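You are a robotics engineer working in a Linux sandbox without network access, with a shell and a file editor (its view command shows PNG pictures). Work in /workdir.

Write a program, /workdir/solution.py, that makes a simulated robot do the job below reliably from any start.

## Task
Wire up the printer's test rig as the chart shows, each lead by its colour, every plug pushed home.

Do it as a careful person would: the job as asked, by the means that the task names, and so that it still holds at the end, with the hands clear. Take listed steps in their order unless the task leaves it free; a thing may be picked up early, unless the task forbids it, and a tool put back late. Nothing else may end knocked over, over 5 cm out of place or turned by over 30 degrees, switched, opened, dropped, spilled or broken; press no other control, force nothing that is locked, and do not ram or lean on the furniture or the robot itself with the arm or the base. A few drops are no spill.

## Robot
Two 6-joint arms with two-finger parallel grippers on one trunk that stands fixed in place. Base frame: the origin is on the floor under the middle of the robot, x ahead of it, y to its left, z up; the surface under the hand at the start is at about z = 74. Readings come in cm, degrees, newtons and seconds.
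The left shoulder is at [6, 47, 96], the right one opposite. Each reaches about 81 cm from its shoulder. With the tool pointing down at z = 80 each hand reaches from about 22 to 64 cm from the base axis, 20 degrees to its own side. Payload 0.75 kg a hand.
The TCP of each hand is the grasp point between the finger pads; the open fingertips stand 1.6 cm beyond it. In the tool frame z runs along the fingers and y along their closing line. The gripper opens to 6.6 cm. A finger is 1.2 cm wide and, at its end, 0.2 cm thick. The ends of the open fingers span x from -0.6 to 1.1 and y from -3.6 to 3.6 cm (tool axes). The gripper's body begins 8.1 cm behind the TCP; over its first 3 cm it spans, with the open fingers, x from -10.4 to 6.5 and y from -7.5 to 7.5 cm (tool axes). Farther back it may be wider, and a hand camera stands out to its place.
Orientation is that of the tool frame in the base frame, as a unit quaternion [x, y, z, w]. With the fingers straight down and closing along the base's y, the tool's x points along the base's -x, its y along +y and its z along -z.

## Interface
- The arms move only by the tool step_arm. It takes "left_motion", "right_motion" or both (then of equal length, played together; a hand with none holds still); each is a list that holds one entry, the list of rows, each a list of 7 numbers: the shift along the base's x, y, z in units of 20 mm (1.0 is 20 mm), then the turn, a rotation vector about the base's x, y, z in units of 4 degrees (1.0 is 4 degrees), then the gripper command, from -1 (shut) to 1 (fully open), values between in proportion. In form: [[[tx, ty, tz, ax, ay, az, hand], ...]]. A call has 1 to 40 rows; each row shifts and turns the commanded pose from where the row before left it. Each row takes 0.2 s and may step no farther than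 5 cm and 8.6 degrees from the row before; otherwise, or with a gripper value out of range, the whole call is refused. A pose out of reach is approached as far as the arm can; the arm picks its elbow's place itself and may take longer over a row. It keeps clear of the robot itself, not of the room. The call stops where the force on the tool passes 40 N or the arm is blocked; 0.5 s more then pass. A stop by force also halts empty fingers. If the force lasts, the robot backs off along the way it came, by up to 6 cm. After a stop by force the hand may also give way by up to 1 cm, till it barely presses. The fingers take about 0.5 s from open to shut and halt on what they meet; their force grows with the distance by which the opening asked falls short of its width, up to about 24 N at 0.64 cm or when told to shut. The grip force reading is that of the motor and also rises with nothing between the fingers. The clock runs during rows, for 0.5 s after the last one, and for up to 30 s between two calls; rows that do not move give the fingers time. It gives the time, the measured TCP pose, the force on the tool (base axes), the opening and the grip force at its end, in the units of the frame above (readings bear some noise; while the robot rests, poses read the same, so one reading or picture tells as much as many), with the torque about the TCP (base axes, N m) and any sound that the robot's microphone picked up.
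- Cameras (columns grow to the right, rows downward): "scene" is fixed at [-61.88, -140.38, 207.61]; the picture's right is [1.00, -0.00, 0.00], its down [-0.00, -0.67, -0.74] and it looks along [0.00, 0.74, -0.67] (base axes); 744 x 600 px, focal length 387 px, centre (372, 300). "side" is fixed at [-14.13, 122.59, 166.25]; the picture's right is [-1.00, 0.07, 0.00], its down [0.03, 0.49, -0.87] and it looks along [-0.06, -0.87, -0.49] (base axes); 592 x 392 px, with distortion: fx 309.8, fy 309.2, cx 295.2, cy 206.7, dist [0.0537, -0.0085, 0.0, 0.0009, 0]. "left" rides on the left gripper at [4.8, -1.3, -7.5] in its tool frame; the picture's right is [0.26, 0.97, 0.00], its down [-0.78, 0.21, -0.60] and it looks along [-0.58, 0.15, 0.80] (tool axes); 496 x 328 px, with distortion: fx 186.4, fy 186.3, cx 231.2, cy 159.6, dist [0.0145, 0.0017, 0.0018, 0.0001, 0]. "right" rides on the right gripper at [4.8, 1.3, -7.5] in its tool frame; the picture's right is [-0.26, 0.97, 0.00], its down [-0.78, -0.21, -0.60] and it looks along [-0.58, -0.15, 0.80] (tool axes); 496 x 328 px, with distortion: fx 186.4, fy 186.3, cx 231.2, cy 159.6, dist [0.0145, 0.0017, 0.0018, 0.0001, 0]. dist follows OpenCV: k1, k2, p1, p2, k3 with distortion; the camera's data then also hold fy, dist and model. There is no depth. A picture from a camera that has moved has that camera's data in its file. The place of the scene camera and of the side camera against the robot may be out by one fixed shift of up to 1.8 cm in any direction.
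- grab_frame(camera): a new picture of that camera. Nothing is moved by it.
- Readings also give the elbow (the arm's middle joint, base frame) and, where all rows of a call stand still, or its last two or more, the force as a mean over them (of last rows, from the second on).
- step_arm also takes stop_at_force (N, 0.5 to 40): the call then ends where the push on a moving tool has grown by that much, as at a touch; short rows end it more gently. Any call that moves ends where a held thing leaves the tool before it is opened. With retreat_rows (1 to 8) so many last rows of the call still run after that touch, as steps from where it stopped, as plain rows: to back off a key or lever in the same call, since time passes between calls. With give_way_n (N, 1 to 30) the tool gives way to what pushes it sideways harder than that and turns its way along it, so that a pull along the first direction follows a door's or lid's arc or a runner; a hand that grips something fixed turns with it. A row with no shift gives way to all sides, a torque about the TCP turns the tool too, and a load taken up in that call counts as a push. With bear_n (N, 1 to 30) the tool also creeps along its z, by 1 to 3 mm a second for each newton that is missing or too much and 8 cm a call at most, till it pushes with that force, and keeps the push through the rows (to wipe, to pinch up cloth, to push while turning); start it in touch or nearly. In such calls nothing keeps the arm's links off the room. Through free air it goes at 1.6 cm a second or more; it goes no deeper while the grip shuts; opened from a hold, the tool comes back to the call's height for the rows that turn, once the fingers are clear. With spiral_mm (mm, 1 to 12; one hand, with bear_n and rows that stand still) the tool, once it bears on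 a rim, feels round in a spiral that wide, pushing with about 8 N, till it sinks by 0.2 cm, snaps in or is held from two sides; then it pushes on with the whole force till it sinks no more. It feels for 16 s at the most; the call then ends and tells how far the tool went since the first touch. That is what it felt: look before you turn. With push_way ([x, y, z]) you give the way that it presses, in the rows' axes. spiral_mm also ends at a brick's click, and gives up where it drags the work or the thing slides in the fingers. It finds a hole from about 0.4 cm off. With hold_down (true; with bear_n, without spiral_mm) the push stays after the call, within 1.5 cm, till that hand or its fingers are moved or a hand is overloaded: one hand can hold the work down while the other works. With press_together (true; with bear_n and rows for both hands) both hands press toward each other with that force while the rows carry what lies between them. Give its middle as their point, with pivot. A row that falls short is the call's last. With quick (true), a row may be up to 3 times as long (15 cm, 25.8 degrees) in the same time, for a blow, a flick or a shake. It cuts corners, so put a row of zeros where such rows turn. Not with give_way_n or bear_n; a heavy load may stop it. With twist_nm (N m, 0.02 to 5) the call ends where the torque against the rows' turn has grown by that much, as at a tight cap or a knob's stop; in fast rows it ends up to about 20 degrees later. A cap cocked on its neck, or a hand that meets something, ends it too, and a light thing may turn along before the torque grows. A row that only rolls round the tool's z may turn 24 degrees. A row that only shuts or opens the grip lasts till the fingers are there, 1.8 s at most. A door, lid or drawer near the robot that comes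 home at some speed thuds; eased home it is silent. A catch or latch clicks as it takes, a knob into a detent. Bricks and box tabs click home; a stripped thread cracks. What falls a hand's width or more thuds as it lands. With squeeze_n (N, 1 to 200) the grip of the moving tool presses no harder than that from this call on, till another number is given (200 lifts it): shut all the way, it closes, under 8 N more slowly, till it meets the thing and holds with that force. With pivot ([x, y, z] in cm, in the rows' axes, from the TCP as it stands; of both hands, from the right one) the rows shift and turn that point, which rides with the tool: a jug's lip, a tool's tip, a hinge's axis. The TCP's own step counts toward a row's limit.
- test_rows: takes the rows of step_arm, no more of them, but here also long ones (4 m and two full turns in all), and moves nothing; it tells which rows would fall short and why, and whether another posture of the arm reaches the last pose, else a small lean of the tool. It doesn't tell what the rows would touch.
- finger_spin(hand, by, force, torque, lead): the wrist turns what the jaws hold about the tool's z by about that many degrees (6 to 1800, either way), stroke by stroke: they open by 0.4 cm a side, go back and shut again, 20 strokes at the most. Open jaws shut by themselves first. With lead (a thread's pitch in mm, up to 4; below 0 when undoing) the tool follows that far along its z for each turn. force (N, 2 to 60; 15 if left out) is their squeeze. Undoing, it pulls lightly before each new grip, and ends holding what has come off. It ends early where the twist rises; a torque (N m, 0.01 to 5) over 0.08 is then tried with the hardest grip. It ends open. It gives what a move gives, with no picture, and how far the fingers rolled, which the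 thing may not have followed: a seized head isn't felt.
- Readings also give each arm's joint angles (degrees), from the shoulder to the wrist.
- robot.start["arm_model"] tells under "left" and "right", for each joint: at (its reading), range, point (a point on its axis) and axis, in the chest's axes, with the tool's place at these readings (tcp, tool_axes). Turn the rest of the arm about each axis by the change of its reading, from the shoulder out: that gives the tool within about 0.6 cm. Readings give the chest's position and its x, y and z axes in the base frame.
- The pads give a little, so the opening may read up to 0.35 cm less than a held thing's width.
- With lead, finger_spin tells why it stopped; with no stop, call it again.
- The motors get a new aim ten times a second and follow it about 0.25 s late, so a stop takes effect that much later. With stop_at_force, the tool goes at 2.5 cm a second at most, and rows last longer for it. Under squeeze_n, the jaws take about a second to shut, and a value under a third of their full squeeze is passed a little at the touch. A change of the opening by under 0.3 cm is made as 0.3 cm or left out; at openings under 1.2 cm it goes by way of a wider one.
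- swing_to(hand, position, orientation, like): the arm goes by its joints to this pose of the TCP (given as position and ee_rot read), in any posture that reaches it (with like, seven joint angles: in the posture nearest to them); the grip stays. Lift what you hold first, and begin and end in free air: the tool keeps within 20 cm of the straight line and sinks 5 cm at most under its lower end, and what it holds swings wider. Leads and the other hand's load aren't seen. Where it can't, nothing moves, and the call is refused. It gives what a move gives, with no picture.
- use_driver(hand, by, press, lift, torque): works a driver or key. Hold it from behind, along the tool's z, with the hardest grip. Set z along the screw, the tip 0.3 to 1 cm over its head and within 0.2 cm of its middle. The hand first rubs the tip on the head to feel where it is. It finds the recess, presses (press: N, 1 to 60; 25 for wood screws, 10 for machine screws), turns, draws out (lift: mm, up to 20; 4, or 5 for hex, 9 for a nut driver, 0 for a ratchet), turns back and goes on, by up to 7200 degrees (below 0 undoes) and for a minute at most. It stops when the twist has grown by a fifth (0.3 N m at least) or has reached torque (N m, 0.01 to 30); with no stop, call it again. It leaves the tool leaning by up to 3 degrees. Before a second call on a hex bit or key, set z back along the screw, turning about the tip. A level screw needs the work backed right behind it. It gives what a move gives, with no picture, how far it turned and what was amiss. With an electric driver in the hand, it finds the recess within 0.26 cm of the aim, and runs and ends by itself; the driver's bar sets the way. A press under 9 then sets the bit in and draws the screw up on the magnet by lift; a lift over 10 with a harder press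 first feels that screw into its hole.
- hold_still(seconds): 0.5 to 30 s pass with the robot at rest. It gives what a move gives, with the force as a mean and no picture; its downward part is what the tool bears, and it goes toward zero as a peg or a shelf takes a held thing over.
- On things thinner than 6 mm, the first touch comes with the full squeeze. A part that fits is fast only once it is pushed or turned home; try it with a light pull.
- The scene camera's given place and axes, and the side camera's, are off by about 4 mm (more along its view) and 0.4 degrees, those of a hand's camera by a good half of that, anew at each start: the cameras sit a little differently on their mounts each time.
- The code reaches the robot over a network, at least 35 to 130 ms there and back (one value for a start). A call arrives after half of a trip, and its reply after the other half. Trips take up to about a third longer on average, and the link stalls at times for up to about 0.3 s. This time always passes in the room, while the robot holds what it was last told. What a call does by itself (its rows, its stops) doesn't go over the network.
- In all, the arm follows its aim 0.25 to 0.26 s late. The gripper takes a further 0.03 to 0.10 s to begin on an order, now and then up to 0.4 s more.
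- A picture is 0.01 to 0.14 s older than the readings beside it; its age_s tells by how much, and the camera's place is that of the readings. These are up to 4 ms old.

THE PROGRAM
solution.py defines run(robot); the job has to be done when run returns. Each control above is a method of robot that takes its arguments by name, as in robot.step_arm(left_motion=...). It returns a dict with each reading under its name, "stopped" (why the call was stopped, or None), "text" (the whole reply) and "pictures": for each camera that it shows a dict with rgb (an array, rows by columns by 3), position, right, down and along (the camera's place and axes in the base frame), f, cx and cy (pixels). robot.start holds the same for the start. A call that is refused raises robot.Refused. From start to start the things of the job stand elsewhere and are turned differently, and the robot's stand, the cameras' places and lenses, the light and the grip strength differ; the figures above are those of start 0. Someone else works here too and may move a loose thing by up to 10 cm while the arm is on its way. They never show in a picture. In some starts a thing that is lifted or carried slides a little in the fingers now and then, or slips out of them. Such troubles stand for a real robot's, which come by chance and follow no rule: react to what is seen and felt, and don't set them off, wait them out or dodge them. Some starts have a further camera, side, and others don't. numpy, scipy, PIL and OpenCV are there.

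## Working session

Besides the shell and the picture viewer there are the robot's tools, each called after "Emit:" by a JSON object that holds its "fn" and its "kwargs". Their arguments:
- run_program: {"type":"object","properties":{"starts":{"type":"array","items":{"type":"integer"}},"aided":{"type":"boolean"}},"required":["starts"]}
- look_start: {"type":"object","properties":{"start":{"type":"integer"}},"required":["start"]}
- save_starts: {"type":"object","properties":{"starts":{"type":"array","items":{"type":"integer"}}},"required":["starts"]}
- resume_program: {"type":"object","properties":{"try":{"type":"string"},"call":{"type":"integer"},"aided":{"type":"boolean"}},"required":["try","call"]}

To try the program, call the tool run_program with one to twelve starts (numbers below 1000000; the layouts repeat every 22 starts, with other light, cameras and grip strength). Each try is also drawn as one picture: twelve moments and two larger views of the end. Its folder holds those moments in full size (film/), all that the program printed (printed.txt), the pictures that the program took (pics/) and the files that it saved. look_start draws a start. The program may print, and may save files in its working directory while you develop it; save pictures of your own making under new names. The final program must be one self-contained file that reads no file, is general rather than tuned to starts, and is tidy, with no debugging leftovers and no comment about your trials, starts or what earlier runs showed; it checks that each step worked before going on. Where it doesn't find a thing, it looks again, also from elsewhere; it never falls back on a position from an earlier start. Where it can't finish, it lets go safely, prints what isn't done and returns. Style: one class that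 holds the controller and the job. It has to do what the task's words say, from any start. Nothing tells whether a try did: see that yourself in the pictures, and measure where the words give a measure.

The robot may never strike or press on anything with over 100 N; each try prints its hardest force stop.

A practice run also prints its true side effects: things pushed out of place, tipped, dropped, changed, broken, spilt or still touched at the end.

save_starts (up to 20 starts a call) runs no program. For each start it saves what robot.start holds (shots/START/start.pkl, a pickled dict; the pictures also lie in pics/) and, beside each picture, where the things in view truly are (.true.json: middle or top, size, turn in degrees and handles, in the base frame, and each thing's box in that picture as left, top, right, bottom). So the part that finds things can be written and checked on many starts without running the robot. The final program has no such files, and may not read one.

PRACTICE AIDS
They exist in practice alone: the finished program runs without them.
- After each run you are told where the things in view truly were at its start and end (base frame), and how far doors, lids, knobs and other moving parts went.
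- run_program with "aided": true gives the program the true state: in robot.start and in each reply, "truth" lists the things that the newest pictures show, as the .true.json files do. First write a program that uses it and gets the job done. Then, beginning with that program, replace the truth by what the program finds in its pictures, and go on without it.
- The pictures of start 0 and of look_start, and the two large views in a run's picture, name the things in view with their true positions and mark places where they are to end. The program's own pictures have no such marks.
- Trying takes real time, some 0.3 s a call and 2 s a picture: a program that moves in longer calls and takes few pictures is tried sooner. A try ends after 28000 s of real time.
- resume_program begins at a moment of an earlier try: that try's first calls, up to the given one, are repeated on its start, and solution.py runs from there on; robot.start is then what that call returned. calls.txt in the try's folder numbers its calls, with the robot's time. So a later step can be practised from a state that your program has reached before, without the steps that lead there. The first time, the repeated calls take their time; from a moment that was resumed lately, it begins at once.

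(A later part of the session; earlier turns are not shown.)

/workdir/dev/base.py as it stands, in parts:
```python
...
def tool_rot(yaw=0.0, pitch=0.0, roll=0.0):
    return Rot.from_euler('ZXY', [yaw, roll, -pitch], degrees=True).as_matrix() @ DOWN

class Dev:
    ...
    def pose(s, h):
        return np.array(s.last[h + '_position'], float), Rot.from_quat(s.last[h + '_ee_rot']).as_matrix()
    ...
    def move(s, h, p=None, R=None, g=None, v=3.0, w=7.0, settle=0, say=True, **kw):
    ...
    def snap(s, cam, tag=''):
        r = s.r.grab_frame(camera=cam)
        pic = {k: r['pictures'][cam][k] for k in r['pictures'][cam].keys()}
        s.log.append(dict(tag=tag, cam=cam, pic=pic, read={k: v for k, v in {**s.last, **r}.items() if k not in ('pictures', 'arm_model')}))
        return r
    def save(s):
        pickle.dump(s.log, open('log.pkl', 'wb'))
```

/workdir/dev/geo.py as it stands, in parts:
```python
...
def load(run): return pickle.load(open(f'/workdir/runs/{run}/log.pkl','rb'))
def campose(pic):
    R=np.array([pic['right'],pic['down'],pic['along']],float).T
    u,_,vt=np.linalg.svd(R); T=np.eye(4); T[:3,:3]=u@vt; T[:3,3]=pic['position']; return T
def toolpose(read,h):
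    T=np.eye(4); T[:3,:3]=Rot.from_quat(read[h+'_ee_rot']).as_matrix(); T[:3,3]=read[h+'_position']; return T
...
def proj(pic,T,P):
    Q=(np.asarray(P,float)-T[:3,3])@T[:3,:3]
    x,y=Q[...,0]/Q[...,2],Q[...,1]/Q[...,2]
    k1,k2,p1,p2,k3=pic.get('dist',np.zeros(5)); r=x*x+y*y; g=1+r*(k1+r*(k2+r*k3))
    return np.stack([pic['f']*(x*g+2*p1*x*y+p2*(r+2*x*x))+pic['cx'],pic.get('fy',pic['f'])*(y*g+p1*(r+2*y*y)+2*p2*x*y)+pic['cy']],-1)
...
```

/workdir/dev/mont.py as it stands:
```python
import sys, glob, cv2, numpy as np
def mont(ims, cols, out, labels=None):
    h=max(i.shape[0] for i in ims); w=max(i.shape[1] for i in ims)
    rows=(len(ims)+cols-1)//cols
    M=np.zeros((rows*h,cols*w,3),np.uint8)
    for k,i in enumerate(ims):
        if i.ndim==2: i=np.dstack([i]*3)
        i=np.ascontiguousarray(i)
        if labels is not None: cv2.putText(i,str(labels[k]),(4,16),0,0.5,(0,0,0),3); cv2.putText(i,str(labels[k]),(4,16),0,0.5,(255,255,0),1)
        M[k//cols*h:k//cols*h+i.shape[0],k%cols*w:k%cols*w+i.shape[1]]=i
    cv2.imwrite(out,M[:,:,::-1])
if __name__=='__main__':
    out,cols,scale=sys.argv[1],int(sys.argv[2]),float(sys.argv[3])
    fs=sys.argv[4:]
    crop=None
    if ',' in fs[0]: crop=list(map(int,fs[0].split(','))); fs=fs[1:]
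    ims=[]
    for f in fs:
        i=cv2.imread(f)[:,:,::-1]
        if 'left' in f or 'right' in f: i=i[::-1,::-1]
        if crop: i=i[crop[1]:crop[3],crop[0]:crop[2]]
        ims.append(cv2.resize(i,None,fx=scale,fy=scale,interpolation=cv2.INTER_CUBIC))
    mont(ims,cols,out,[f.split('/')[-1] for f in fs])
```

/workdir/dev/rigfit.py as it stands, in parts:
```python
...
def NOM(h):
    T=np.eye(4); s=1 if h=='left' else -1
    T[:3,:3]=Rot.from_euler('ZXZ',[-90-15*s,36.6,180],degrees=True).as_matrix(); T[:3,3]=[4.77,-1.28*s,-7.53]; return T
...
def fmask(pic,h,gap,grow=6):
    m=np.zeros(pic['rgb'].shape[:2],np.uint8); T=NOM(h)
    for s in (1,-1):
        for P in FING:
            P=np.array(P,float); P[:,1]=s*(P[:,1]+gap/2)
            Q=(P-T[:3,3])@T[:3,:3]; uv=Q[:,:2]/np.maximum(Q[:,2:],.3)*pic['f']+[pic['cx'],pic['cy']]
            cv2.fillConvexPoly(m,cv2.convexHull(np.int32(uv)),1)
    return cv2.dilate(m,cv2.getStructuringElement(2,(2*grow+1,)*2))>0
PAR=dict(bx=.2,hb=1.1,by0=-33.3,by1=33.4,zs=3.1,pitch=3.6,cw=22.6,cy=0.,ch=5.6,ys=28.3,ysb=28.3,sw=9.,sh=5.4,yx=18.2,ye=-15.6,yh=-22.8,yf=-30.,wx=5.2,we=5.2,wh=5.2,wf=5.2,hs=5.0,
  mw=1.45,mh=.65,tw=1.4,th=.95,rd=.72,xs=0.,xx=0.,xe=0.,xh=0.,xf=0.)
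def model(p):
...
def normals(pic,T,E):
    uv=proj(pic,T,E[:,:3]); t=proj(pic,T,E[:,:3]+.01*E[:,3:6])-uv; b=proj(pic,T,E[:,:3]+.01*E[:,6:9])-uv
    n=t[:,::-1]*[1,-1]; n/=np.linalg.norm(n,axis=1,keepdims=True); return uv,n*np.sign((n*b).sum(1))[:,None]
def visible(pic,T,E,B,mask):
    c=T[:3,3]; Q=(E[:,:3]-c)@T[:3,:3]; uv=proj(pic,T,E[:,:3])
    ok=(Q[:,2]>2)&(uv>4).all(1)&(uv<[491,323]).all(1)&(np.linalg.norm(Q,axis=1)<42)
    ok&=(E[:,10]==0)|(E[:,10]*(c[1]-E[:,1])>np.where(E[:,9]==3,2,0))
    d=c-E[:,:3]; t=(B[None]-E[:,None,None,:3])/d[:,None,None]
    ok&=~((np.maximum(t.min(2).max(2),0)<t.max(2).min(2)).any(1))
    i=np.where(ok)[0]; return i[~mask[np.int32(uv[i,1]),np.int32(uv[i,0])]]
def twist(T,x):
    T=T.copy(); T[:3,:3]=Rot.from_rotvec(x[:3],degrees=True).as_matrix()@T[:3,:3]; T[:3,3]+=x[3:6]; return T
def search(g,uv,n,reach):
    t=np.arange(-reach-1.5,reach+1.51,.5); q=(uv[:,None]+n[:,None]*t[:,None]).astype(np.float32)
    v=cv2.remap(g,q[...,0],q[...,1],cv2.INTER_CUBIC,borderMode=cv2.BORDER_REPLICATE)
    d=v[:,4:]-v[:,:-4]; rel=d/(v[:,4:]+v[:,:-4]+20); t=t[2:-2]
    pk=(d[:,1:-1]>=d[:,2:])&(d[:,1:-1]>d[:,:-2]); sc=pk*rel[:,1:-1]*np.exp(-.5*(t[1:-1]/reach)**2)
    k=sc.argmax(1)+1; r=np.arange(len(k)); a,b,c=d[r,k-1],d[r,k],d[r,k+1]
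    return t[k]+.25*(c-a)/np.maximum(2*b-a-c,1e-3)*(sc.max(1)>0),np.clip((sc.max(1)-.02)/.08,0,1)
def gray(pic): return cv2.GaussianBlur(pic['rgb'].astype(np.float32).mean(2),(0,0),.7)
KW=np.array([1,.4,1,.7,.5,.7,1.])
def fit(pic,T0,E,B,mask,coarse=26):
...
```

View /workdir/v/a.png

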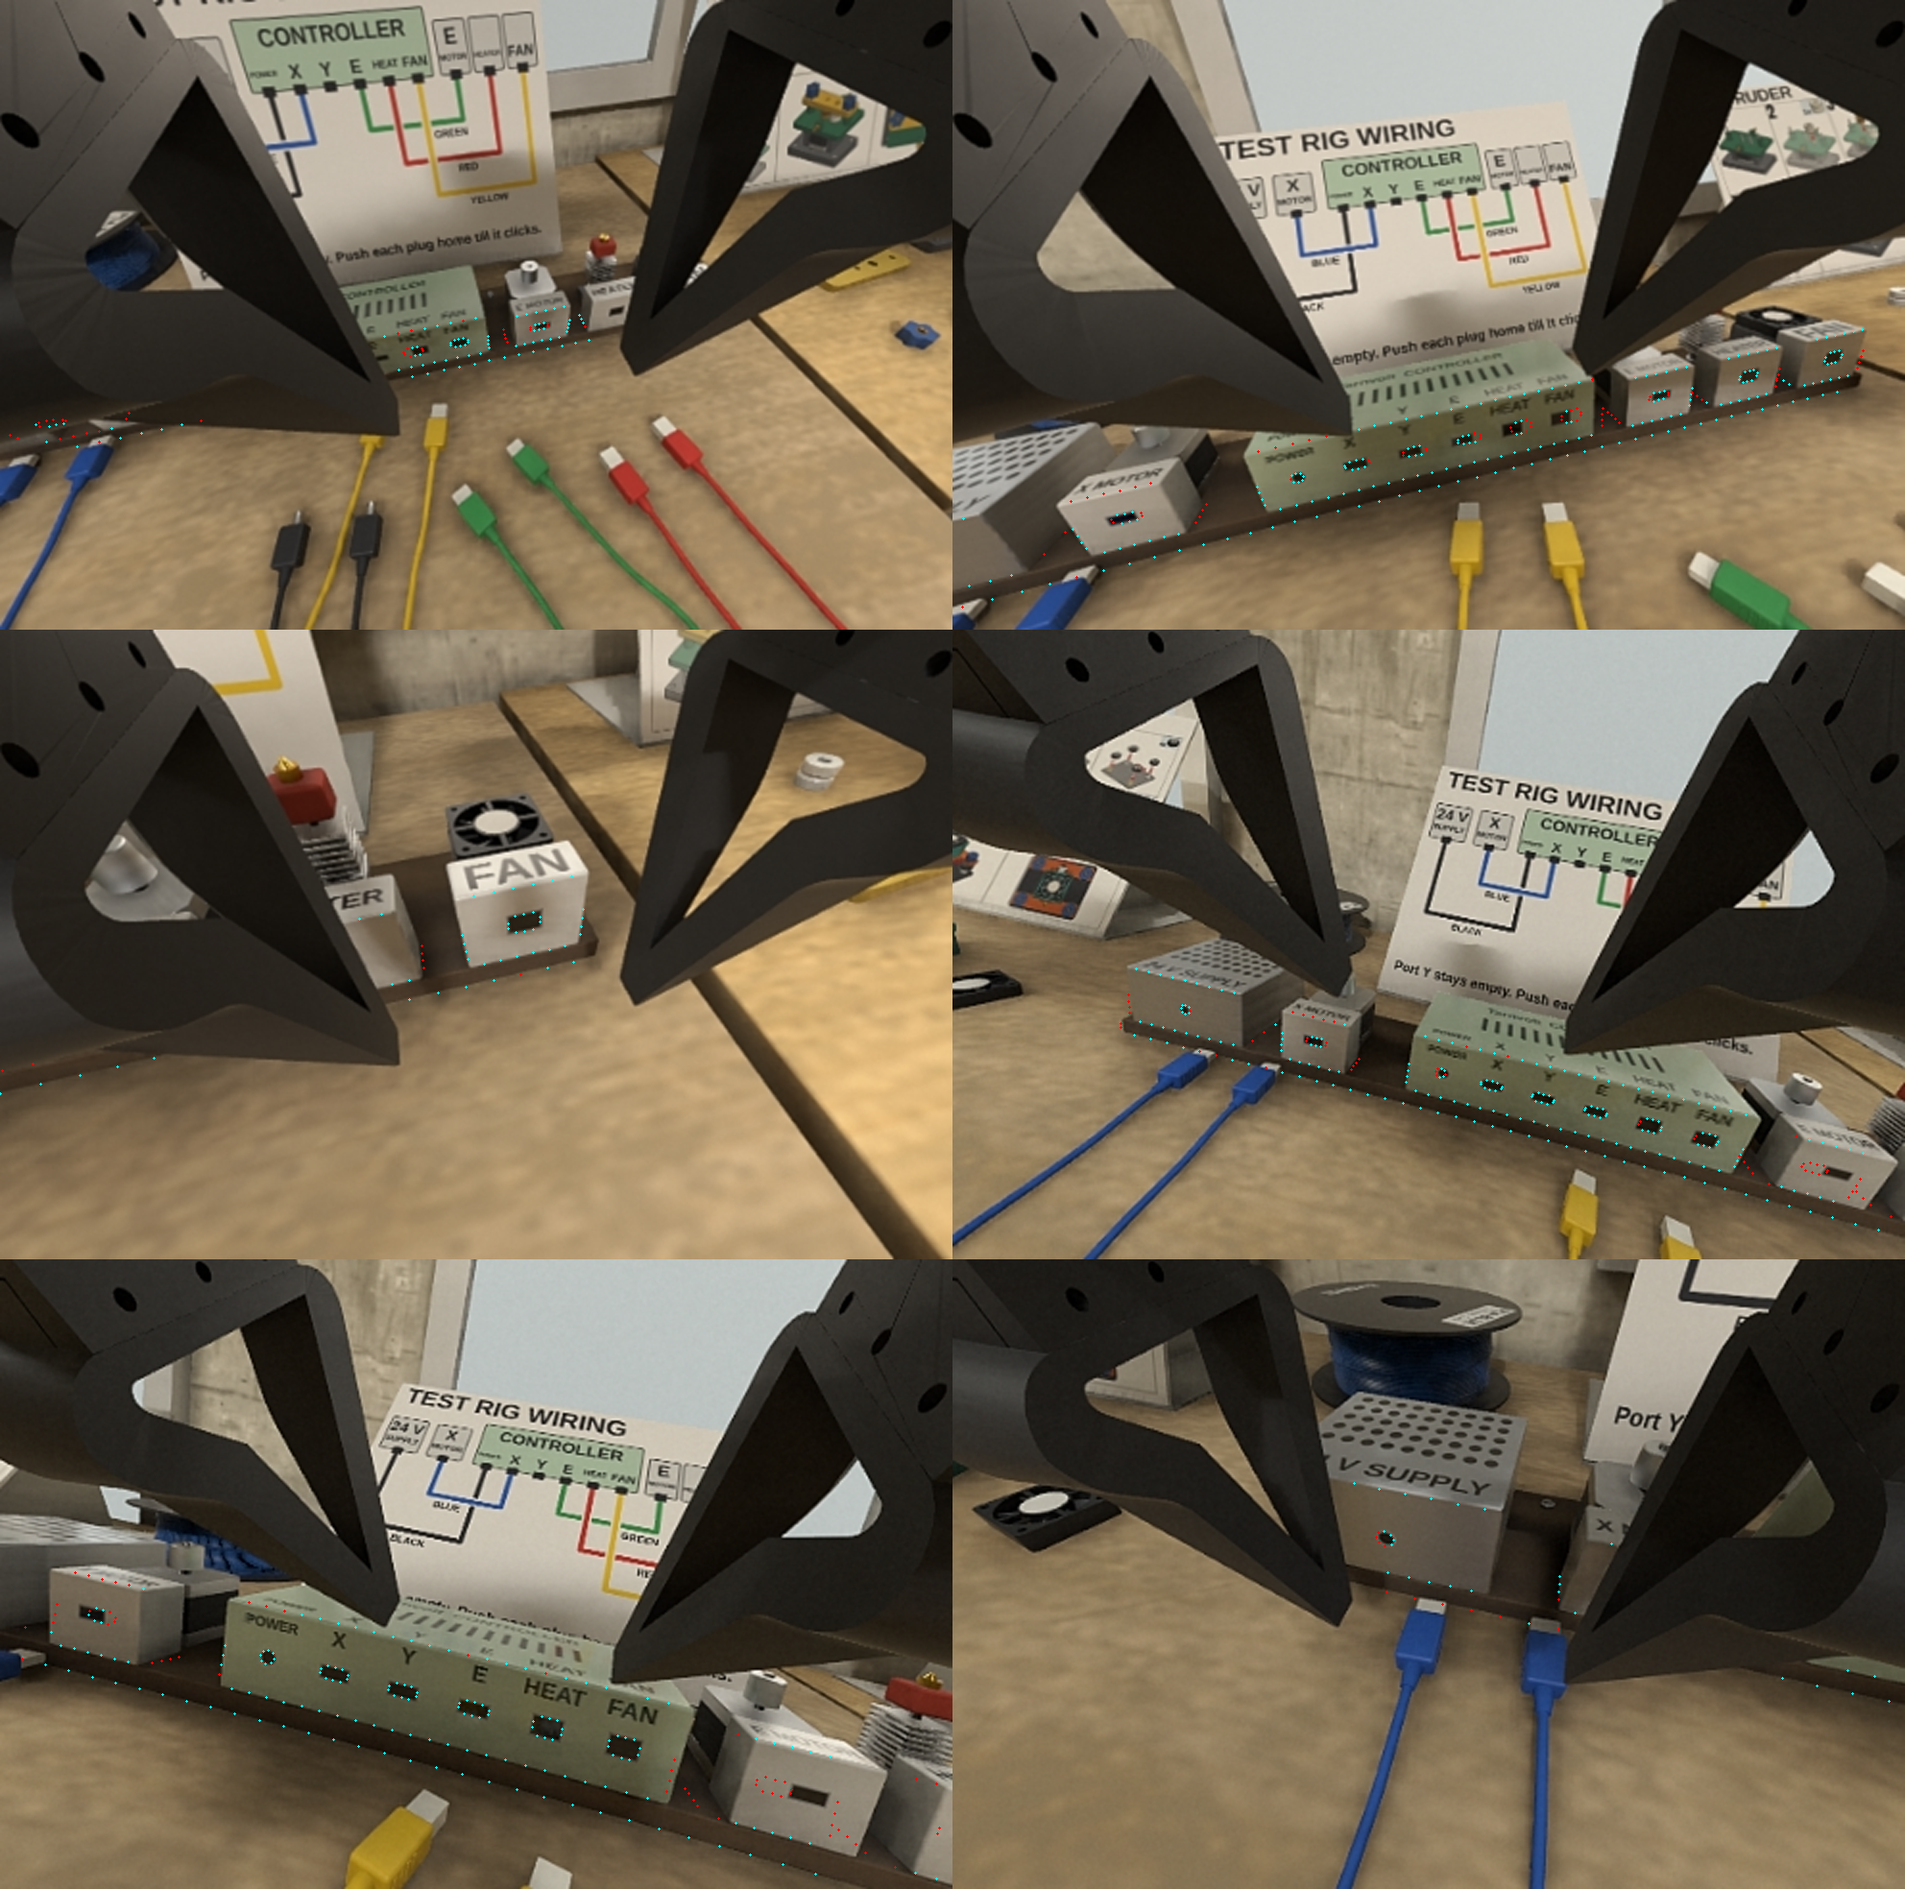

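```bash
cd /workdir; cat > dev/joint.py <<'EOF'
from rigfit import *
import json
par=dict(PAR); par.update(ye=-16.3,yh=-23.5,yf=-30.7,yx=18.7,ys=29.,ysb=29.,hs=5.1,ch=5.7,cw=22.8)
V=[]
for run,org in (('004_start16',[54.2,2.5,74]),('004_start13',[54.2,2.5,74]),('003_start5',[54.2,2.5,74])):
    for k,l in enumerate(load(run)):
        if l['tag'] in('fingers','narrow','shut') or l['cam'] not in('left','right'): continue
        T0=campose(l['pic']); T0[:3,3]-=org
        V.append(dict(run=run,k=k,l=l,T0=T0,mask=fmask(l['pic'],l['cam'],6.6),g=gray(l['pic'])))
keys=[k for k in par if k not in('pitch',)]; sig=np.array([5,5,5,2,2,2,.3])
for outer in range(3):
  E,B=model(par)
  for v in V: f=fit(v['l']['pic'],v['T0'],E,B,v['mask']); v['x']=f['x']; v['good']=f['good']; v['n']=len(f['i'])
  for reach in ((8,8,6,6,4,4) if outer==0 else (5,4,3,2,2,2)):
    E,B=model(par); dE=[(model({**par,k:par[k]+.01})[0]-E)[:,:3] for k in keys]
    HH=np.eye(len(keys))*4.; bb=np.zeros(len(keys)); st=[]
    for j,k in enumerate(keys):
        if k[0]=='x' and outer<2: HH[j,j]=1e9
    for v in V:
        if v['good']<.65 or v['n']<80: continue
        pic=v['l']['pic']; x=v['x']; T=twist(v['T0'],x); i=visible(pic,T,E,B,v['mask']); e=E[i]; uv,n=normals(pic,T,e); off,w=search(v['g'],uv,n,reach); w*=KW[np.int32(e[:,9])]
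        off=off-x[6]; w=w/(1+(off/(reach/4))**2)/.25
        J=np.stack([((proj(pic,twist(T,np.eye(6)[k]*.01),e[:,:3])-uv)*n).sum(1)*100 for k in range(6)]+[np.ones(len(e))],1)
        M=np.stack([((proj(pic,T,e[:,:3]+d[i])-uv)*n).sum(1)*100 for d in dE],1)
        Hi=np.linalg.inv(J.T@(J*w[:,None])+np.diag(sig**-2.)); C=J.T@(M*w[:,None]); b=J.T@(w*off)-x/sig**2
        HH+=M.T@(M*w[:,None])-C.T@Hi@C; bb+=M.T@(w*off)-C.T@Hi@b; st.append((v,Hi,C,b,off,e[:,9],w))
    dp=np.linalg.solve(HH,bb)
    for k,d in zip(keys,dp): par[k]+=d
    for v,Hi,C,b,*_ in st: v['x']=v['x']+Hi@(b-C@dp)
  off,kind,w=[np.concatenate([s[j] for s in st]) for j in (4,5,6)]
  print(len(st),[np.round(np.median(abs(off[(kind==k)&(w>0)])),2).item() for k in range(7)],{k:round(float(v),2) for k,v in par.items()})
json.dump(par,open('/workdir/dev/par.json','w'))
for v in V:
    if v['n']>100: print(v['run'],v['k'],v['x'],v['n'],round(v['good'],2))
EOF
time python3 dev/joint.py
```

```text
45 [0.12, 0.24, 0.17, 0.44, 0.11, 0.1, 0.08] {'bx': -0.04, 'hb': 1.38, 'by0': -35.31, 'by1': 35.46, 'zs': 3.6, 'pitch': 3.6, 'cw': 23.13, 'cy': 0.0, 'ch': 6.17, 'ys': 29.65, 'ysb': 29.68, 'sw': 9.32, 'sh': 6.15, 'yx': 19.05, 'ye': -16.92, 'yh': -24.29, 'yf': -31.67, 'wx': 5.2, 'we': 5.17, 'wh': 5.17, 'wf': 5.11, 'hs': 5.52, 'mw': 1.45, 'mh': 0.65, 'tw': 1.42, 'th': 1.01, 'rd': 0.7, 'xs': -0.0, 'xx': -0.0, 'xe': -0.0, 'xh': -0.0, 'xf': -0.0}
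45 [0.12, 0.23, 0.16, 0.33, 0.11, 0.08, 0.07] {'bx': -0.03, 'hb': 1.37, 'by0': -35.32, 'by1': 35.4, 'zs': 3.59, 'pitch': 3.6, 'cw': 23.14, 'cy': -0.0, 'ch': 6.17, 'ys': 29.62, 'ysb': 29.59, 'sw': 9.43, 'sh': 6.14, 'yx': 19.04, 'ye': -16.92, 'yh': -24.3, 'yf': -31.69, 'wx': 5.2, 'we': 5.18, 'wh': 5.19, 'wf': 5.13, 'hs': 5.51, 'mw': 1.45, 'mh': 0.65, 'tw': 1.42, 'th': 1.01, 'rd': 0.7, 'xs': -0.0, 'xx': -0.0, 'xe': -0.0, 'xh': -0.0, 'xf': -0.0}
46 [0.09, 0.24, 0.16, 0.35, 0.09, 0.08, 0.08] {'bx': -0.01, 'hb': 1.36, 'by0': -35.26, 'by1': 35.32, 'zs': 3.58, 'pitch': 3.6, 'cw': 23.14, 'cy': -0.0, 'ch': 6.15, 'ys': 29.55, 'ysb': 29.51, 'sw': 9.38, 'sh': 6.11, 'yx': 19.01, 'ye': -16.91, 'yh': -24.27, 'yf': -31.63, 'wx': 5.17, 'we': 5.16, 'wh': 5.17, 'wf': 5.11, 'hs': 5.49, 'mw': 1.45, 'mh': 0.65, 'tw': 1.42, 'th': 1.01, 'rd': 0.7, 'xs': -0.04, 'xx': -0.04, 'xe': -0.02, 'xh': -0.03, 'xf': -0.04}
004_start16 2 [-0.47  3.03  0.47  0.68 -1.49  1.51  0.04] 191 0.95
004_start16 3 [-0.81  3.45  0.8   0.71 -0.87  1.56  0.03] 236 0.97
004_start16 4 [-1.04  3.59  1.46  0.74 -0.14  1.41  0.01] 274 0.94
004_start16 5 [-1.47  3.45  0.56  0.94 -0.44  0.86  0.03] 195 0.95
004_start16 6 [-1.4   3.01 -0.17  0.86 -1.19  0.9  -0.03] 183 0.97
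004_start16 23 [ 3.44  1.17  2.8   1.5  -2.7   1.8   0.01] 111 0.77
004_start16 25 [-1.47  0.55 -2.31 -0.52  0.98  1.57  0.03] 190 0.96
004_start16 26 [-1.44  0.64 -2.34 -0.63  0.34  1.57  0.03] 252 0.94
004_start16 27 [-1.31  0.46 -2.18 -0.63 -0.43  1.53  0.03] 269 0.97
004_start16 28 [-0.94  0.65 -2.43 -0.62 -0.31  0.83  0.06] 211 0.99
004_start16 29 [-0.97  1.2  -2.44 -0.69  0.41  0.74  0.03] 189 0.96
004_start16 30 [-0.72  1.69 -2.16 -0.7   1.08  0.76 -0.  ] 123 0.94
004_start13 1 [ 1.35  0.66 -0.89  0.22  0.17  2.44 -0.03] 102 0.88
004_start13 2 [ 1.87  1.14  0.03 -0.1  -0.37  1.77 -0.  ] 209 0.99
004_start13 3 [ 1.88  1.17 -0.13 -0.15  0.3   1.88 -0.  ] 243 0.91
004_start13 4 [ 1.78  0.95 -0.38 -0.27  1.06  1.91 -0.03] 261 0.94
004_start13 5 [ 1.91  1.17  0.13 -0.29  1.    1.21 -0.01] 202 0.96
004_start13 6 [ 1.9   1.57  0.29 -0.31  0.29  1.1  -0.04] 193 0.97
004_start13 7 [ 1.72  2.07  0.18 -0.27 -0.35  1.08 -0.11] 129 0.98
004_start13 13 [ 1.15  0.2  -0.8   0.11  0.97  1.15 -0.02] 101 0.98
004_start13 24 [0.48 0.92 0.99 0.05 0.71 1.65 0.04] 102 0.98
004_start13 25 [-0.06  1.22  1.02  0.15  1.64  1.18  0.01] 167 0.98
004_start13 26 [0.04 1.2  0.96 0.15 1.03 1.17 0.03] 221 0.98
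004_start13 27 [0.21 1.17 0.95 0.15 0.26 1.01 0.05] 255 0.98
004_start13 28 [0.09 1.33 0.99 0.4  0.43 0.53 0.06] 201 1.0
004_start13 29 [-0.07  1.3   1.    0.34  1.2   0.54 -0.02] 162 0.97
003_start5 0 [ 0.97  0.94 -0.64  0.31 -0.33  1.84 -0.07] 198 0.98
003_start5 1 [-0.5  -0.58 -0.95  0.36  0.98  1.48  0.02] 162 0.97/workdir/dev/rigfit.py:51: RuntimeWarning: divide by zero encountered in divide
  d=c-E[:,:3]; t=(B[None]-E[:,None,None,:3])/d[:,None,None]

real	0m22.857s
user	0m22.545s
sys	0m0.500s
```

```bash
cd /workdir; python3 - <<'EOF'
import re
s=open('dev/joint.py').read()
s=s.replace("par=dict(PAR); par.update(ye=-16.3,yh=-23.5,yf=-30.7,yx=18.7,ys=29.,ysb=29.,hs=5.1,ch=5.7,cw=22.8)","par=json.load(open('/workdir/dev/par.json')); par={k:v*3.4/par['pitch'] for k,v in par.items()}; par.update(ys=28,ysb=28,yx=18,ye=-16,yh=-23,yf=-30,xs=0,xx=0,xe=0,xh=0,xf=0,cy=0)")
s=s.replace("not in('pitch',)","not in('pitch','ys','ysb','yx','ye','yh','yf','cy') and k[0]!='x'").replace("range(3):\n  E","range(1,3):\n  E")
s=s.replace("    if v['n']>100: print","    if 0: print")
s+="\npickle.dump([{k:v[k] for k in ('run','k','T0','x','good','n')} for v in V],open('/workdir/dev/V.pkl','wb'))\n"
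open('dev/joint.py','w').write(s)
EOF
python3 dev/joint.py 2>/dev/null
cat > dev/kin.py <<'EOF'
from rigfit import *
import json,warnings; warnings.simplefilter('ignore')
par=json.load(open('/workdir/dev/par.json')); E,B=model(par)
V=pickle.load(open('/workdir/dev/V.pkl','rb'))
def joints(am,q):
    T=np.eye(4); out=[]
    for a,p,ax,qq in zip(am['at'],am['point'],am['axis'],q):
        ax=np.array(ax); p=np.array(p)+[0,0,96]
        if not ax.any(): continue
        out.append((T[:3,:3]@p+T[:3,3],T[:3,:3]@ax))
        M=np.eye(4); M[:3,:3]=Rot.from_rotvec(ax*(qq-a),degrees=True).as_matrix(); M[:3,3]=p-M[:3,:3]@p; T=T@M
    return out,T[:3,:3]@(np.array(am['tcp'])+[0,0,96])+T[:3,3]
if __name__=='__main__':
  for run in ('004_start16','004_start13'):
    L=load(run); st=pickle.load(open(f'/workdir/shots/{run.split("start")[1]}/start.pkl','rb'))
    for v in V:
        if v['run']!=run or v['good']<.85: continue
        l=L[v['k']]; h=l['cam']; Tc=twist(v['T0'],v['x']); Tc[:3,3]+=[54.2,2.5,74]; Tt=Tc@np.linalg.inv(NOM(h)); Tr=toolpose(l['read'],h)
        print(run[-2:],h[0],v['k'],Tr[:3,3].round(0),np.array(l['read'][h+'_joint angles'])[[0,1,3,4,5,6]].round(0),'rot',Rot.from_matrix(Tt[:3,:3]@Tr[:3,:3].T).as_rotvec(degrees=True).round(1),'pos',Tt[:3,3]-Tr[:3,3],v['n'],'fk',joints(st['arm_model'][h],l['read'][h+'_joint angles'])[1]-Tr[:3,3])
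EOF
python3 dev/kin.py
```

```text
47 [0.12, 0.22, 0.18, 0.37, 0.1, 0.1, 0.07] {'bx': -0.05, 'hb': 1.31, 'by0': -33.47, 'by1': 33.51, 'zs': 3.42, 'pitch': 3.4, 'cw': 21.87, 'cy': 0.0, 'ch': 5.86, 'ys': 28.0, 'ysb': 28.0, 'sw': 8.91, 'sh': 5.83, 'yx': 18.0, 'ye': -16.0, 'yh': -23.0, 'yf': -30.0, 'wx': 4.91, 'we': 4.9, 'wh': 4.91, 'wf': 4.86, 'hs': 5.23, 'mw': 1.37, 'mh': 0.61, 'tw': 1.34, 'th': 0.96, 'rd': 0.66, 'xs': 0.0, 'xx': 0.0, 'xe': 0.0, 'xh': 0.0, 'xf': 0.0}
37 [0.12, 0.23, 0.18, 0.35, 0.1, 0.11, 0.08] {'bx': -0.04, 'hb': 1.31, 'by0': -33.46, 'by1': 33.51, 'zs': 3.42, 'pitch': 3.4, 'cw': 21.87, 'cy': 0.0, 'ch': 5.86, 'ys': 28.0, 'ysb': 28.0, 'sw': 8.92, 'sh': 5.84, 'yx': 18.0, 'ye': -16.0, 'yh': -23.0, 'yf': -30.0, 'wx': 4.91, 'we': 4.9, 'wh': 4.91, 'wf': 4.84, 'hs': 5.24, 'mw': 1.38, 'mh': 0.62, 'tw': 1.35, 'th': 0.97, 'rd': 0.66, 'xs': 0.0, 'xx': 0.0, 'xe': 0.0, 'xh': 0.0, 'xf': 0.0}
16 r 1 [38. -8. 94.] [54. 27. 76. -8. 72. 56.] rot [1.  3.1 2.3] pos [1.59 0.38 0.31] 85 fk [-0.02  0.05  0.  ]
16 r 2 [ 42. -22.  90.] [ 46.  10. 117. -44.  35.  78.] rot [-0.7  3.1  0.5] pos [ 1.59 -0.08  0.1 ] 169 fk [ 0.   -0.04 -0.02]
16 r 3 [ 42. -10.  90.] [ 56.  24.  95. -40.  47.  80.] rot [-1.   3.7  0.8] pos [ 1.7  -0.08  0.05] 209 fk [ 0.   -0.01  0.02]
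16 r 4 [42.  2. 90.] [ 63.  45.  59. -35.  63.  75.] rot [-1.1  3.8  1.5] pos [ 1.73  0.05 -0.08] 249 fk [-0.04  0.02 -0.04]
16 r 5 [48.  0. 84.] [ 59.  51.  63. -51.  51.  87.] rot [-1.6  3.7  0.7] pos [ 1.74 -0.27 -0.27] 171 fk [ 0.02 -0.02 -0.06]
16 r 6 [ 48. -12.  83.] [ 52.  35.  97. -66.  37. 102.] rot [-1.5  3.2 -0.1] pos [ 1.58 -0.42 -0.11] 163 fk [-0.03 -0.02 -0.03]
16 r 7 [ 48. -24.  84.] [ 40.  23. 118. -87.  26. 116.] rot [-1.2  2.8 -0.2] pos [ 1.54 -0.53  0.01] 90 fk [-0.    0.03 -0.  ]
16 r 8 [ 47. -30.  83.] [ 21.  19. 116.   8.  21. -11.] rot [1.1 2.  0.7] pos [1.83 0.12 0.25] 38 fk [ 0.05 -0.01  0.04]
16 r 9 [ 49. -26.  80.] [27. 34. 92. -2. 50. 28.] rot [2.  1.5 1.5] pos [1.37 0.37 0.14] 42 fk [ 0.01  0.01 -0.01]
16 r 10 [ 49. -18.  80.] [35. 41. 79. -3. 56. 36.] rot [ 0.3  2.1 -0.2] pos [1.42 0.6  0.13] 38 fk [-0.05  0.03 -0.02]
16 r 13 [48. -5. 80.] [ 52.  58.  48. -21.  71.  82.] rot [0.4 4.1 2. ] pos [ 1.46  0.07 -0.06] 72 fk [ 0.03 -0.04  0.01]
16 r 14 [ 47. -15.  80.] [39. 35. 92. -7. 35. 19.] rot [0.7 1.6 0.8] pos [1.43 0.18 0.2 ] 69 fk [ 0.02  0.03 -0.01]
16 r 15 [ 50. -21.  78.] [ 36.  35.  99. -30.  29.  60.] rot [-0.5  2.5  0.2] pos [ 1.5  -0.03  0.01] 45 fk [0.03 0.   0.03]
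16 r 16 [ 49. -29.  78.] [ 27.  30. 110. -30.  21.  53.] rot [0.1 2.2 0.4] pos [ 1.39 -0.09  0.06] 39 fk [-0.02  0.01  0.03]
16 r 17 [50. -7. 78.] [ 48.  50.  68. -25.  47.  63.] rot [-0.3  3.   0.8] pos [ 1.48  0.01 -0.08] 53 fk [-0.02  0.02  0.03]
16 l 24 [38.  8. 94.] [53. 27. 76. -8. 72. 55.] rot [-2.1 -0.4 -1.8] pos [ 0.98 -0.4   0.61] 91 fk [-0.01  0.01 -0.01]
16 l 25 [42. 22. 90.] [ 45.  10. 118. -45.  35.  78.] rot [-1.2  0.7 -2.4] pos [ 0.72 -0.58  0.54] 164 fk [0.03 0.01 0.01]
16 l 26 [42. 11. 90.] [ 56.  24.  96. -41.  47.  80.] rot [-1.2  0.8 -2.4] pos [ 0.66 -0.58  0.54] 221 fk [-0.01  0.03 -0.01]
16 l 27 [42. -1. 90.] [ 63.  44.  60. -35.  63.  75.] rot [-1.3  0.7 -2.5] pos [ 0.67 -0.52  0.49] 251 fk [-0.02 -0.05  0.04]
16 l 28 [48.  0. 84.] [ 60.  50.  64. -51.  51.  87.] rot [-0.8  1.  -2.7] pos [ 0.39 -0.51  0.17] 186 fk [ 0.01 -0.01  0.04]
16 l 29 [48. 12. 83.] [ 52.  35.  97. -66.  37. 102.] rot [-0.9  1.6 -2.6] pos [ 0.31 -0.54  0.1 ] 163 fk [-0.   -0.01 -0.02]
16 l 30 [48. 24. 83.] [ 40.  23. 118. -88.  26. 117.] rot [-0.6  1.9 -2.4] pos [ 0.2  -0.47 -0.  ] 106 fk [-0.   -0.04 -0.01]
16 l 32 [49. 27. 80.] [26. 34. 93. -3. 49. 28.] rot [ 0.2 -2.9 -0.3] pos [ 0.61 -0.54  0.44] 28 fk [-0.06  0.01 -0.05]
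16 l 33 [49. 19. 80.] [35. 40. 80. -3. 56. 36.] rot [-1.6 -1.4 -1.7] pos [ 0.83 -0.26  0.36] 38 fk [-0.   -0.01  0.04]
16 l 35 [49.  3. 79.] [47. 72. 20. -4. 86. 47.] rot [-4.5 -2.9 -1.5] pos [ 1.59 -1.2   2.2 ] 71 fk [ 0.01 -0.01  0.05]
16 l 36 [47.  6. 79.] [ 52.  59.  49. -21.  71.  82.] rot [-1.6  0.3 -2. ] pos [ 0.78 -0.58  0.37] 64 fk [ 0.   -0.01  0.04]
16 l 37 [47. 15. 80.] [40. 36. 92. -8. 34. 20.] rot [-1.4 -0.5 -1.2] pos [ 0.75 -0.26  0.48] 63 fk [ 0.01  0.03 -0.02]
16 l 38 [49. 21. 78.] [ 37.  35.  99. -30.  29.  61.] rot [-1.4 -0.6 -2.1] pos [ 0.6  -0.45  0.33] 45 fk [-0.01 -0.03  0.05]
16 l 39 [49. 29. 78.] [ 27.  30. 110. -31.  21.  54.] rot [-1.5  0.  -2. ] pos [ 0.71 -0.4   0.42] 32 fk [-0.   -0.03  0.01]
16 l 40 [49.  7. 78.] [ 48.  50.  69. -26.  47.  63.] rot [-1.5 -0.1 -2.2] pos [ 0.56 -0.46  0.27] 67 fk [ 0.06  0.02 -0.02]
13 r 0 [ 38. -24.  94.] [ 39.   6. 106.  -6.  60.  42.] rot [ 0.6  0.2 -0.9] pos [1.28 0.82 0.74] 108 fk [ 0.04 -0.01  0.02]
13 r 2 [ 41. -22.  90.] [ 46.  10. 117. -44.  35.  78.] rot [1.7 1.1 0.1] pos [0.89 1.05 0.56] 186 fk [ 0.01 -0.03 -0.03]
13 r 3 [ 42. -10.  90.] [ 56.  24.  94. -40.  47.  80.] rot [ 1.7  1.3 -0. ] pos [0.86 1.09 0.63] 216 fk [ 0.   -0.03 -0.04]
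13 r 4 [42.  2. 90.] [ 63.  45.  59. -35.  64.  75.] rot [ 1.6  1.1 -0.3] pos [0.84 1.07 0.73] 253 fk [ 0.01 -0.02 -0.01]
13 r 5 [48. -0. 84.] [ 60.  50.  64. -51.  51.  87.] rot [1.7 1.4 0.3] pos [0.55 1.12 0.39] 177 fk [-0.03  0.04  0.01]
13 r 6 [ 48. -12.  83.] [ 52.  35.  97. -66.  37. 102.] rot [1.6 1.9 0.3] pos [0.46 1.13 0.24] 172 fk [-0.    0.01 -0.04]
13 r 7 [ 48. -24.  84.] [ 40.  23. 118. -87.  26. 116.] rot [1.6 2.1 0.4] pos [0.45 1.13 0.13] 117 fk [ 0.02  0.02 -0.02]
13 r 8 [ 47. -30.  83.] [ 21.  19. 116.   8.  21. -11.] rot [ 0.3 -0.5 -1. ] pos [0.76 0.52 0.44] 36 fk [-0.01  0.02 -0.01]
13 r 9 [ 49. -27.  80.] [26. 33. 93. -2. 50. 28.] rot [ 0.2 -0.7 -0.9] pos [0.8  0.76 0.38] 40 fk [-0.02 -0.04 -0.01]
13 r 10 [ 49. -18.  80.] [35. 41. 79. -3. 56. 36.] rot [ 0.4 -0.7 -0.9] pos [0.68 0.84 0.47] 52 fk [ 0.02 -0.05 -0.01]
13 r 11 [48. -9. 80.] [43. 52. 58. -3. 67. 44.] rot [ 0.4 -0.  -1.1] pos [0.8  0.88 0.44] 48 fk [ 0.03  0.   -0.01]
13 r 12 [49. -3. 80.] [47. 70. 22. -3. 85. 47.] rot [ 0.7  0.  -1.2] pos [0.71 0.84 0.43] 57 fk [-0.02  0.05  0.02]
13 r 13 [48. -5. 79.] [ 52.  58.  49. -21.  71.  82.] rot [ 1.   0.4 -0.7] pos [0.67 1.16 0.47] 84 fk [ 0.   -0.   -0.01]
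13 r 14 [ 47. -15.  80.] [39. 35. 91. -6. 35. 18.] rot [ 1.   0.2 -0.9] pos [0.78 0.75 0.46] 82 fk [0.02 0.04 0.04]
13 r 15 [ 49. -21.  78.] [ 37.  35.  99. -30.  29.  60.] rot [1.4 0.2 0.2] pos [0.55 0.97 0.37] 49 fk [ 0.04 -0.01  0.04]
13 r 17 [50. -7. 78.] [ 49.  50.  68. -25.  47.  64.] rot [ 1.3  0.9 -0.4] pos [0.57 1.02 0.44] 69 fk [ 0.03 -0.    0.01]
13 l 23 [38. 24. 94.] [ 39.   5. 108.  -7.  60.  42.] rot [0.4 1.  1.1] pos [1.08 0.55 0.3 ] 87 fk [-0.02 -0.03  0.  ]
13 l 24 [38.  8. 94.] [54. 27. 76. -8. 72. 56.] rot [0.5 1.  0.7] pos [1.17 0.65 0.22] 94 fk [-0.    0.    0.01]
13 l 25 [42. 22. 89.] [ 46.  11. 118. -45.  35.  79.] rot [0.2 1.2 1. ] pos [1.13 0.72 0.1 ] 145 fk [ 0.02 -0.04  0.07]
13 l 26 [42. 10. 90.] [ 56.  24.  95. -40.  47.  80.] rot [0.2 1.4 0.9] pos [1.22 0.75 0.05] 192 fk [-0.02  0.02 -0.03]
13 l 27 [42. -1. 90.] [ 63.  44.  61. -35.  63.  75.] rot [0.3 1.3 0.8] pos [ 1.23  0.73 -0.07] 240 fk [-0.03 -0.02 -0.01]
13 l 28 [48.  0. 84.] [ 59.  50.  65. -51.  51.  86.] rot [0.2 1.7 0.8] pos [ 1.19  0.82 -0.26] 177 fk [-0.02  0.03 -0.01]
13 l 29 [48. 13. 83.] [ 51.  35.  97. -67.  37. 102.] rot [0.1 1.6 0.9] pos [ 1.15  0.85 -0.09] 140 fk [ 0.01  0.03 -0.03]
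13 l 30 [48. 24. 83.] [ 40.  24. 118. -88.  26. 118.] rot [0.1 1.4 1.1] pos [ 1.07  0.8  -0.02] 83 fk [ 0.01 -0.02  0.  ]
13 l 31 [47. 30. 82.] [ 21.  20. 117.   8.  21. -11.] rot [-0.1  1.   1.1] pos [0.97 0.84 0.16] 39 fk [-0.05 -0.01 -0.03]
13 l 32 [48. 27. 80.] [26. 33. 93. -2. 49. 28.] rot [0.8 0.4 1.3] pos [0.85 0.55 0.24] 29 fk [0.01 0.02 0.  ]
13 l 33 [48. 18. 80.] [35. 40. 80. -3. 56. 36.] rot [0.4 0.5 0.9] pos [0.89 0.67 0.18] 35 fk [0.   0.02 0.  ]
13 l 34 [48. 10. 80.] [42. 51. 59. -3. 66. 44.] rot [0.2 1.3 0.8] pos [1.02 0.72 0.11] 39 fk [ 0.02 -0.01  0.02]
13 l 35 [49.  3. 80.] [47. 70. 22. -4. 85. 47.] rot [0.4 1.6 0.8] pos [1.07 0.7  0.05] 55 fk [0.03 0.02 0.05]
13 l 36 [48.  5. 79.] [ 52.  60.  46. -21.  72.  82.] rot [0.4 1.6 0.8] pos [1.01 0.58 0.01] 71 fk [-0.04 -0.03 -0.01]
13 l 37 [47. 14. 80.] [40. 36. 91. -8. 35. 20.] rot [0.  1.4 0.9] pos [1.04 0.93 0.07] 64 fk [ 0.01  0.05 -0.03]
13 l 38 [49. 20. 78.] [ 37.  36.  97. -30.  30.  60.] rot [0.5 0.9 1.2] pos [ 0.98  0.78 -0.03] 42 fk [-0.01 -0.04  0.03]
13 l 39 [50. 28. 78.] [ 28.  31. 108. -30.  22.  54.] rot [-0.   1.3  1. ] pos [0.92 0.75 0.05] 31 fk [ 0.   -0.    0.01]
13 l 40 [49.  7. 78.] [ 49.  50.  67. -25.  48.  63.] rot [0.3 1.6 1. ] pos [ 1.01  0.78 -0.06] 67 fk [0.02 0.   0.05]
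```

```bash
cd /workdir; cat > dev/e3.py <<'EOF'
def plug(r, name, near):
    ts=[t for t in r['truth'] if t['name']==name+' plug'] if isinstance(r['truth'],list) else [t for t in r['truth']['things'] if t['name']==name+' plug']
    return min(ts,key=lambda t:np.linalg.norm(np.array(t['centre'])-near))
def run(robot):
    d = Dev(robot); h='right'
    def goto(p,R,n=3,**kw):
        d.move(h,p,R,**kw)
        for k in range(n):
            q,Q=d.pose(h)
            if np.linalg.norm(q-p)<.06: break
            d.move(h,d.cmd[h][0]+p-q,R@Q.T@d.cmd[h][1])
    def show(tag):
        r=d.snap(h,tag); t=plug(r,'red',d.pose(h)[0]); print('   ',tag,t['centre'],t['yaw']+90,t['tilt'],t['foot_top_z'],'tcp',d.pose(h)[0]); return t
    R=tool_rot(-21,25); ax=np.array([np.cos(np.radians(-21)),np.sin(np.radians(-21)),0])
    c=np.array([47.7,-22.2,74.6])-.55*ax
    p=c-.55*ax+[0,0,1.3]
    goto(p+[0,0,3],R,g=0.0); show('above')
    goto(p,R); show('down')
    d.move(h,g=-1); print(d.last['text'][-300:]); show('shut')
    d.move(h,d.cmd[h][0]+[0,0,3]); show('lift')
    R=tool_rot(0,25)
    goto(np.array([48,-21,78.7]),R); t=show('front')
    goto(d.pose(h)[0]+np.array([50.5,-21,77.4])-t['centre'],R); t=show('front')
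    for k in range(12):
        r=d.move(h,d.cmd[h][0]+[.3,0,0],settle=2); 
        print('      ',{k:v for k,v in r.items() if k not in robot.start and 'joints allow' not in k}, plug(r,'red',d.pose(h)[0])['centre'] if r.get('truth') else None)
        if k%3==2: show('push')
    d.save()
EOF
cat dev/base.py dev/e3.py > solution.py
```

```text
(no output)
```

Emit:
{"fn": "run_program", "kwargs": {"starts": [5], "aided": true}}

```text
start 5: the program ran to its end; ended at 34 s after 40 calls; force stops 1, the hardest at 40 N; side effects: rig red lead a is still touched; picture: runs/005_start5/film.png
truly, at the start (base frame, cm): black lead middle [35.3, 9.2, 74.3]; black plug middle [44.2, 17.1, 74.6], turned -61.0 degrees; black plug middle [46.7, 12.7, 74.6], turned -61.0 degrees; blue lead middle [36.0, 36.4, 74.3]; blue plug middle [46.9, 31.6, 74.6], turned -125.0 degrees; blue plug middle [44.0, 27.6, 74.6], turned -126.0 degrees; green lead middle [32.8, -7.8, 74.3]; green plug middle [44.4, -5.1, 74.6], turned -89.0 degrees; green plug middle [44.5, -10.1, 74.6], turned -89.0 degrees; red lead middle [35.8, -20.4, 74.3]; red plug middle [47.7, -22.2, 74.6], turned -111.0 degrees; red plug middle [46.0, -26.9, 74.6], turned -111.0 degrees; yellow lead middle [34.4, 0.2, 74.3]; yellow plug middle [45.2, 5.5, 74.6], turned -76.0 degrees; yellow plug middle [46.4, 0.6, 74.6], turned -76.0 degrees
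truly, at the end (base frame, cm): black lead middle [35.3, 9.2, 74.3]; black plug middle [44.2, 17.1, 74.6], turned -61.0 degrees; black plug middle [46.7, 12.7, 74.6], turned -61.0 degrees; blue lead middle [36.0, 36.4, 74.3]; blue plug middle [46.9, 31.6, 74.6], turned -125.0 degrees; blue plug middle [44.0, 27.6, 74.6], turned -126.0 degrees; green lead middle [32.8, -7.8, 74.3]; green plug middle [44.4, -5.1, 74.6], turned -89.0 degrees; green plug middle [44.5, -10.1, 74.6], turned -89.0 degrees; red lead middle [38.5, -20.0, 74.9]; red plug middle [52.0, -20.9, 77.3], turned -92.0 degrees; red plug middle [46.2, -27.1, 74.6], turned -106.0 degrees; yellow lead middle [34.4, 0.2, 74.3]; yellow plug middle [45.2, 5.5, 74.6], turned -76.0 degrees; yellow plug middle [46.4, 0.6, 74.6], turned -76.0 degrees; star nut middle [45.5, -46.5, 74.6], turned -70.0 degrees
rce': [-12.52, -6.73, 5.63]} [51.8, -20.9, 77.4]
t=26.2 right cmd [ 51.88 -20.85  78.8 ] err [-1.31 -0.29 -0.21] rot [0.1 1.1 0.5] F [-16.7, -8.7, 6.5] gap 1.48 gf 32.9 stop None (1.4s 3 rows)
       {'left_mean force': [-1.12, 1.12, -0.86], 'right_mean force': [-15.8, -8.32, 7.02]} [51.9, -20.9, 77.4]
    push [51.9, -20.9, 77.4] -1.0 90 [76.8, 78.0] tcp [ 50.57 -21.14  78.59]
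t=27.5 right cmd [ 52.18 -20.85  78.8 ] err [-1.5  -0.28 -0.27] rot [-0.1  1.4  0.4] F [-19.0, -9.6, 9.4] gap 1.48 gf 32.8 stop None (1.5s 3 rows)
       {'left_mean force': [-0.99, 1.31, -1.03], 'right_mean force': [-19.31, -10.16, 9.1]} [51.9, -20.9, 77.4]
t=28.7 right cmd [ 52.48 -20.85  78.8 ] err [-1.76 -0.28 -0.36] rot [-0.2  1.7  0.4] F [-22.3, -10.6, 10.8] gap 1.48 gf 33.2 stop None (2.3s 3 rows)
       {'left_mean force': [-1.17, 1.0, -0.63], 'right_mean force': [-22.05, -11.04, 10.44]} [52.0, -20.9, 77.3]
t=29.9 right cmd [ 52.78 -20.85  78.8 ] err [-2.02 -0.27 -0.4 ] rot [-0.4  2.1  0.4] F [-25.9, -13.3, 12.8] gap 1.48 gf 32.9 stop None (1.4s 3 rows)
       {'left_mean force': [-0.82, 1.22, -0.59], 'right_mean force': [-25.9, -13.03, 11.88]} [52.0, -20.9, 77.3]
    push [52.0, -20.9, 77.3] -2.0 93 [76.6, 78.0] tcp [ 50.76 -21.12  78.4 ]
t=31.3 right cmd [ 53.08 -20.85  78.8 ] err [-2.25 -0.23 -0.45] rot [-0.6  2.4  0.2] F [-30.0, -14.9, 15.6] gap 1.5 gf 33.1 stop None (1.6s 3 rows)
       {'left_mean force': [-1.11, 0.73, -0.64], 'right_mean force': [-30.6, -15.17, 15.48]} [52.0, -20.9, 77.3]
t=32.3 right cmd [ 53.38 -20.85  78.8 ] err [-2.57 -0.24 -0.44] rot [-0.7  2.9  0.2] F [-2.0, -0.8, 4.9] gap 1.48 gf 32.7 stop stopped in row 3 (right hand): the force on the tool passed its limit at 40 N (the readings are from after the stop); the commanded pose is now the measured one (1.7s 3 rows)
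       {'left_mean force': [-0.14, 1.2, 0.33], 'right_mean force': [-33.39, -15.56, 15.93], 'stops so far': '1, the hardest at 40 N', 'stopped in row 3 (right hand)': 'the force on the tool passed its limit at 40 N (the readings are from after the stop); the commanded pose is now the measured one'} [52.0, -20.9, 77.3]
t=33.5 right cmd [ 53.68 -20.85  78.8 ] err [-2.87 -0.24 -0.43] rot [-0.6  2.8  0.2] F [-6.8, -3.3, 3.7] gap 1.48 gf 33.0 stop None (1.2s 3 rows)
       {'left_mean force': [-1.03, 0.61, -0.39], 'right_mean force': [-6.07, -3.16, 4.18], 'stops so far': '1, the hardest at 40 N'} [52.0, -20.9, 77.3]
    push [52.0, -20.9, 77.3] -2.0 94 [76.6, 78.0] tcp [ 50.81 -21.09  78.37]
```

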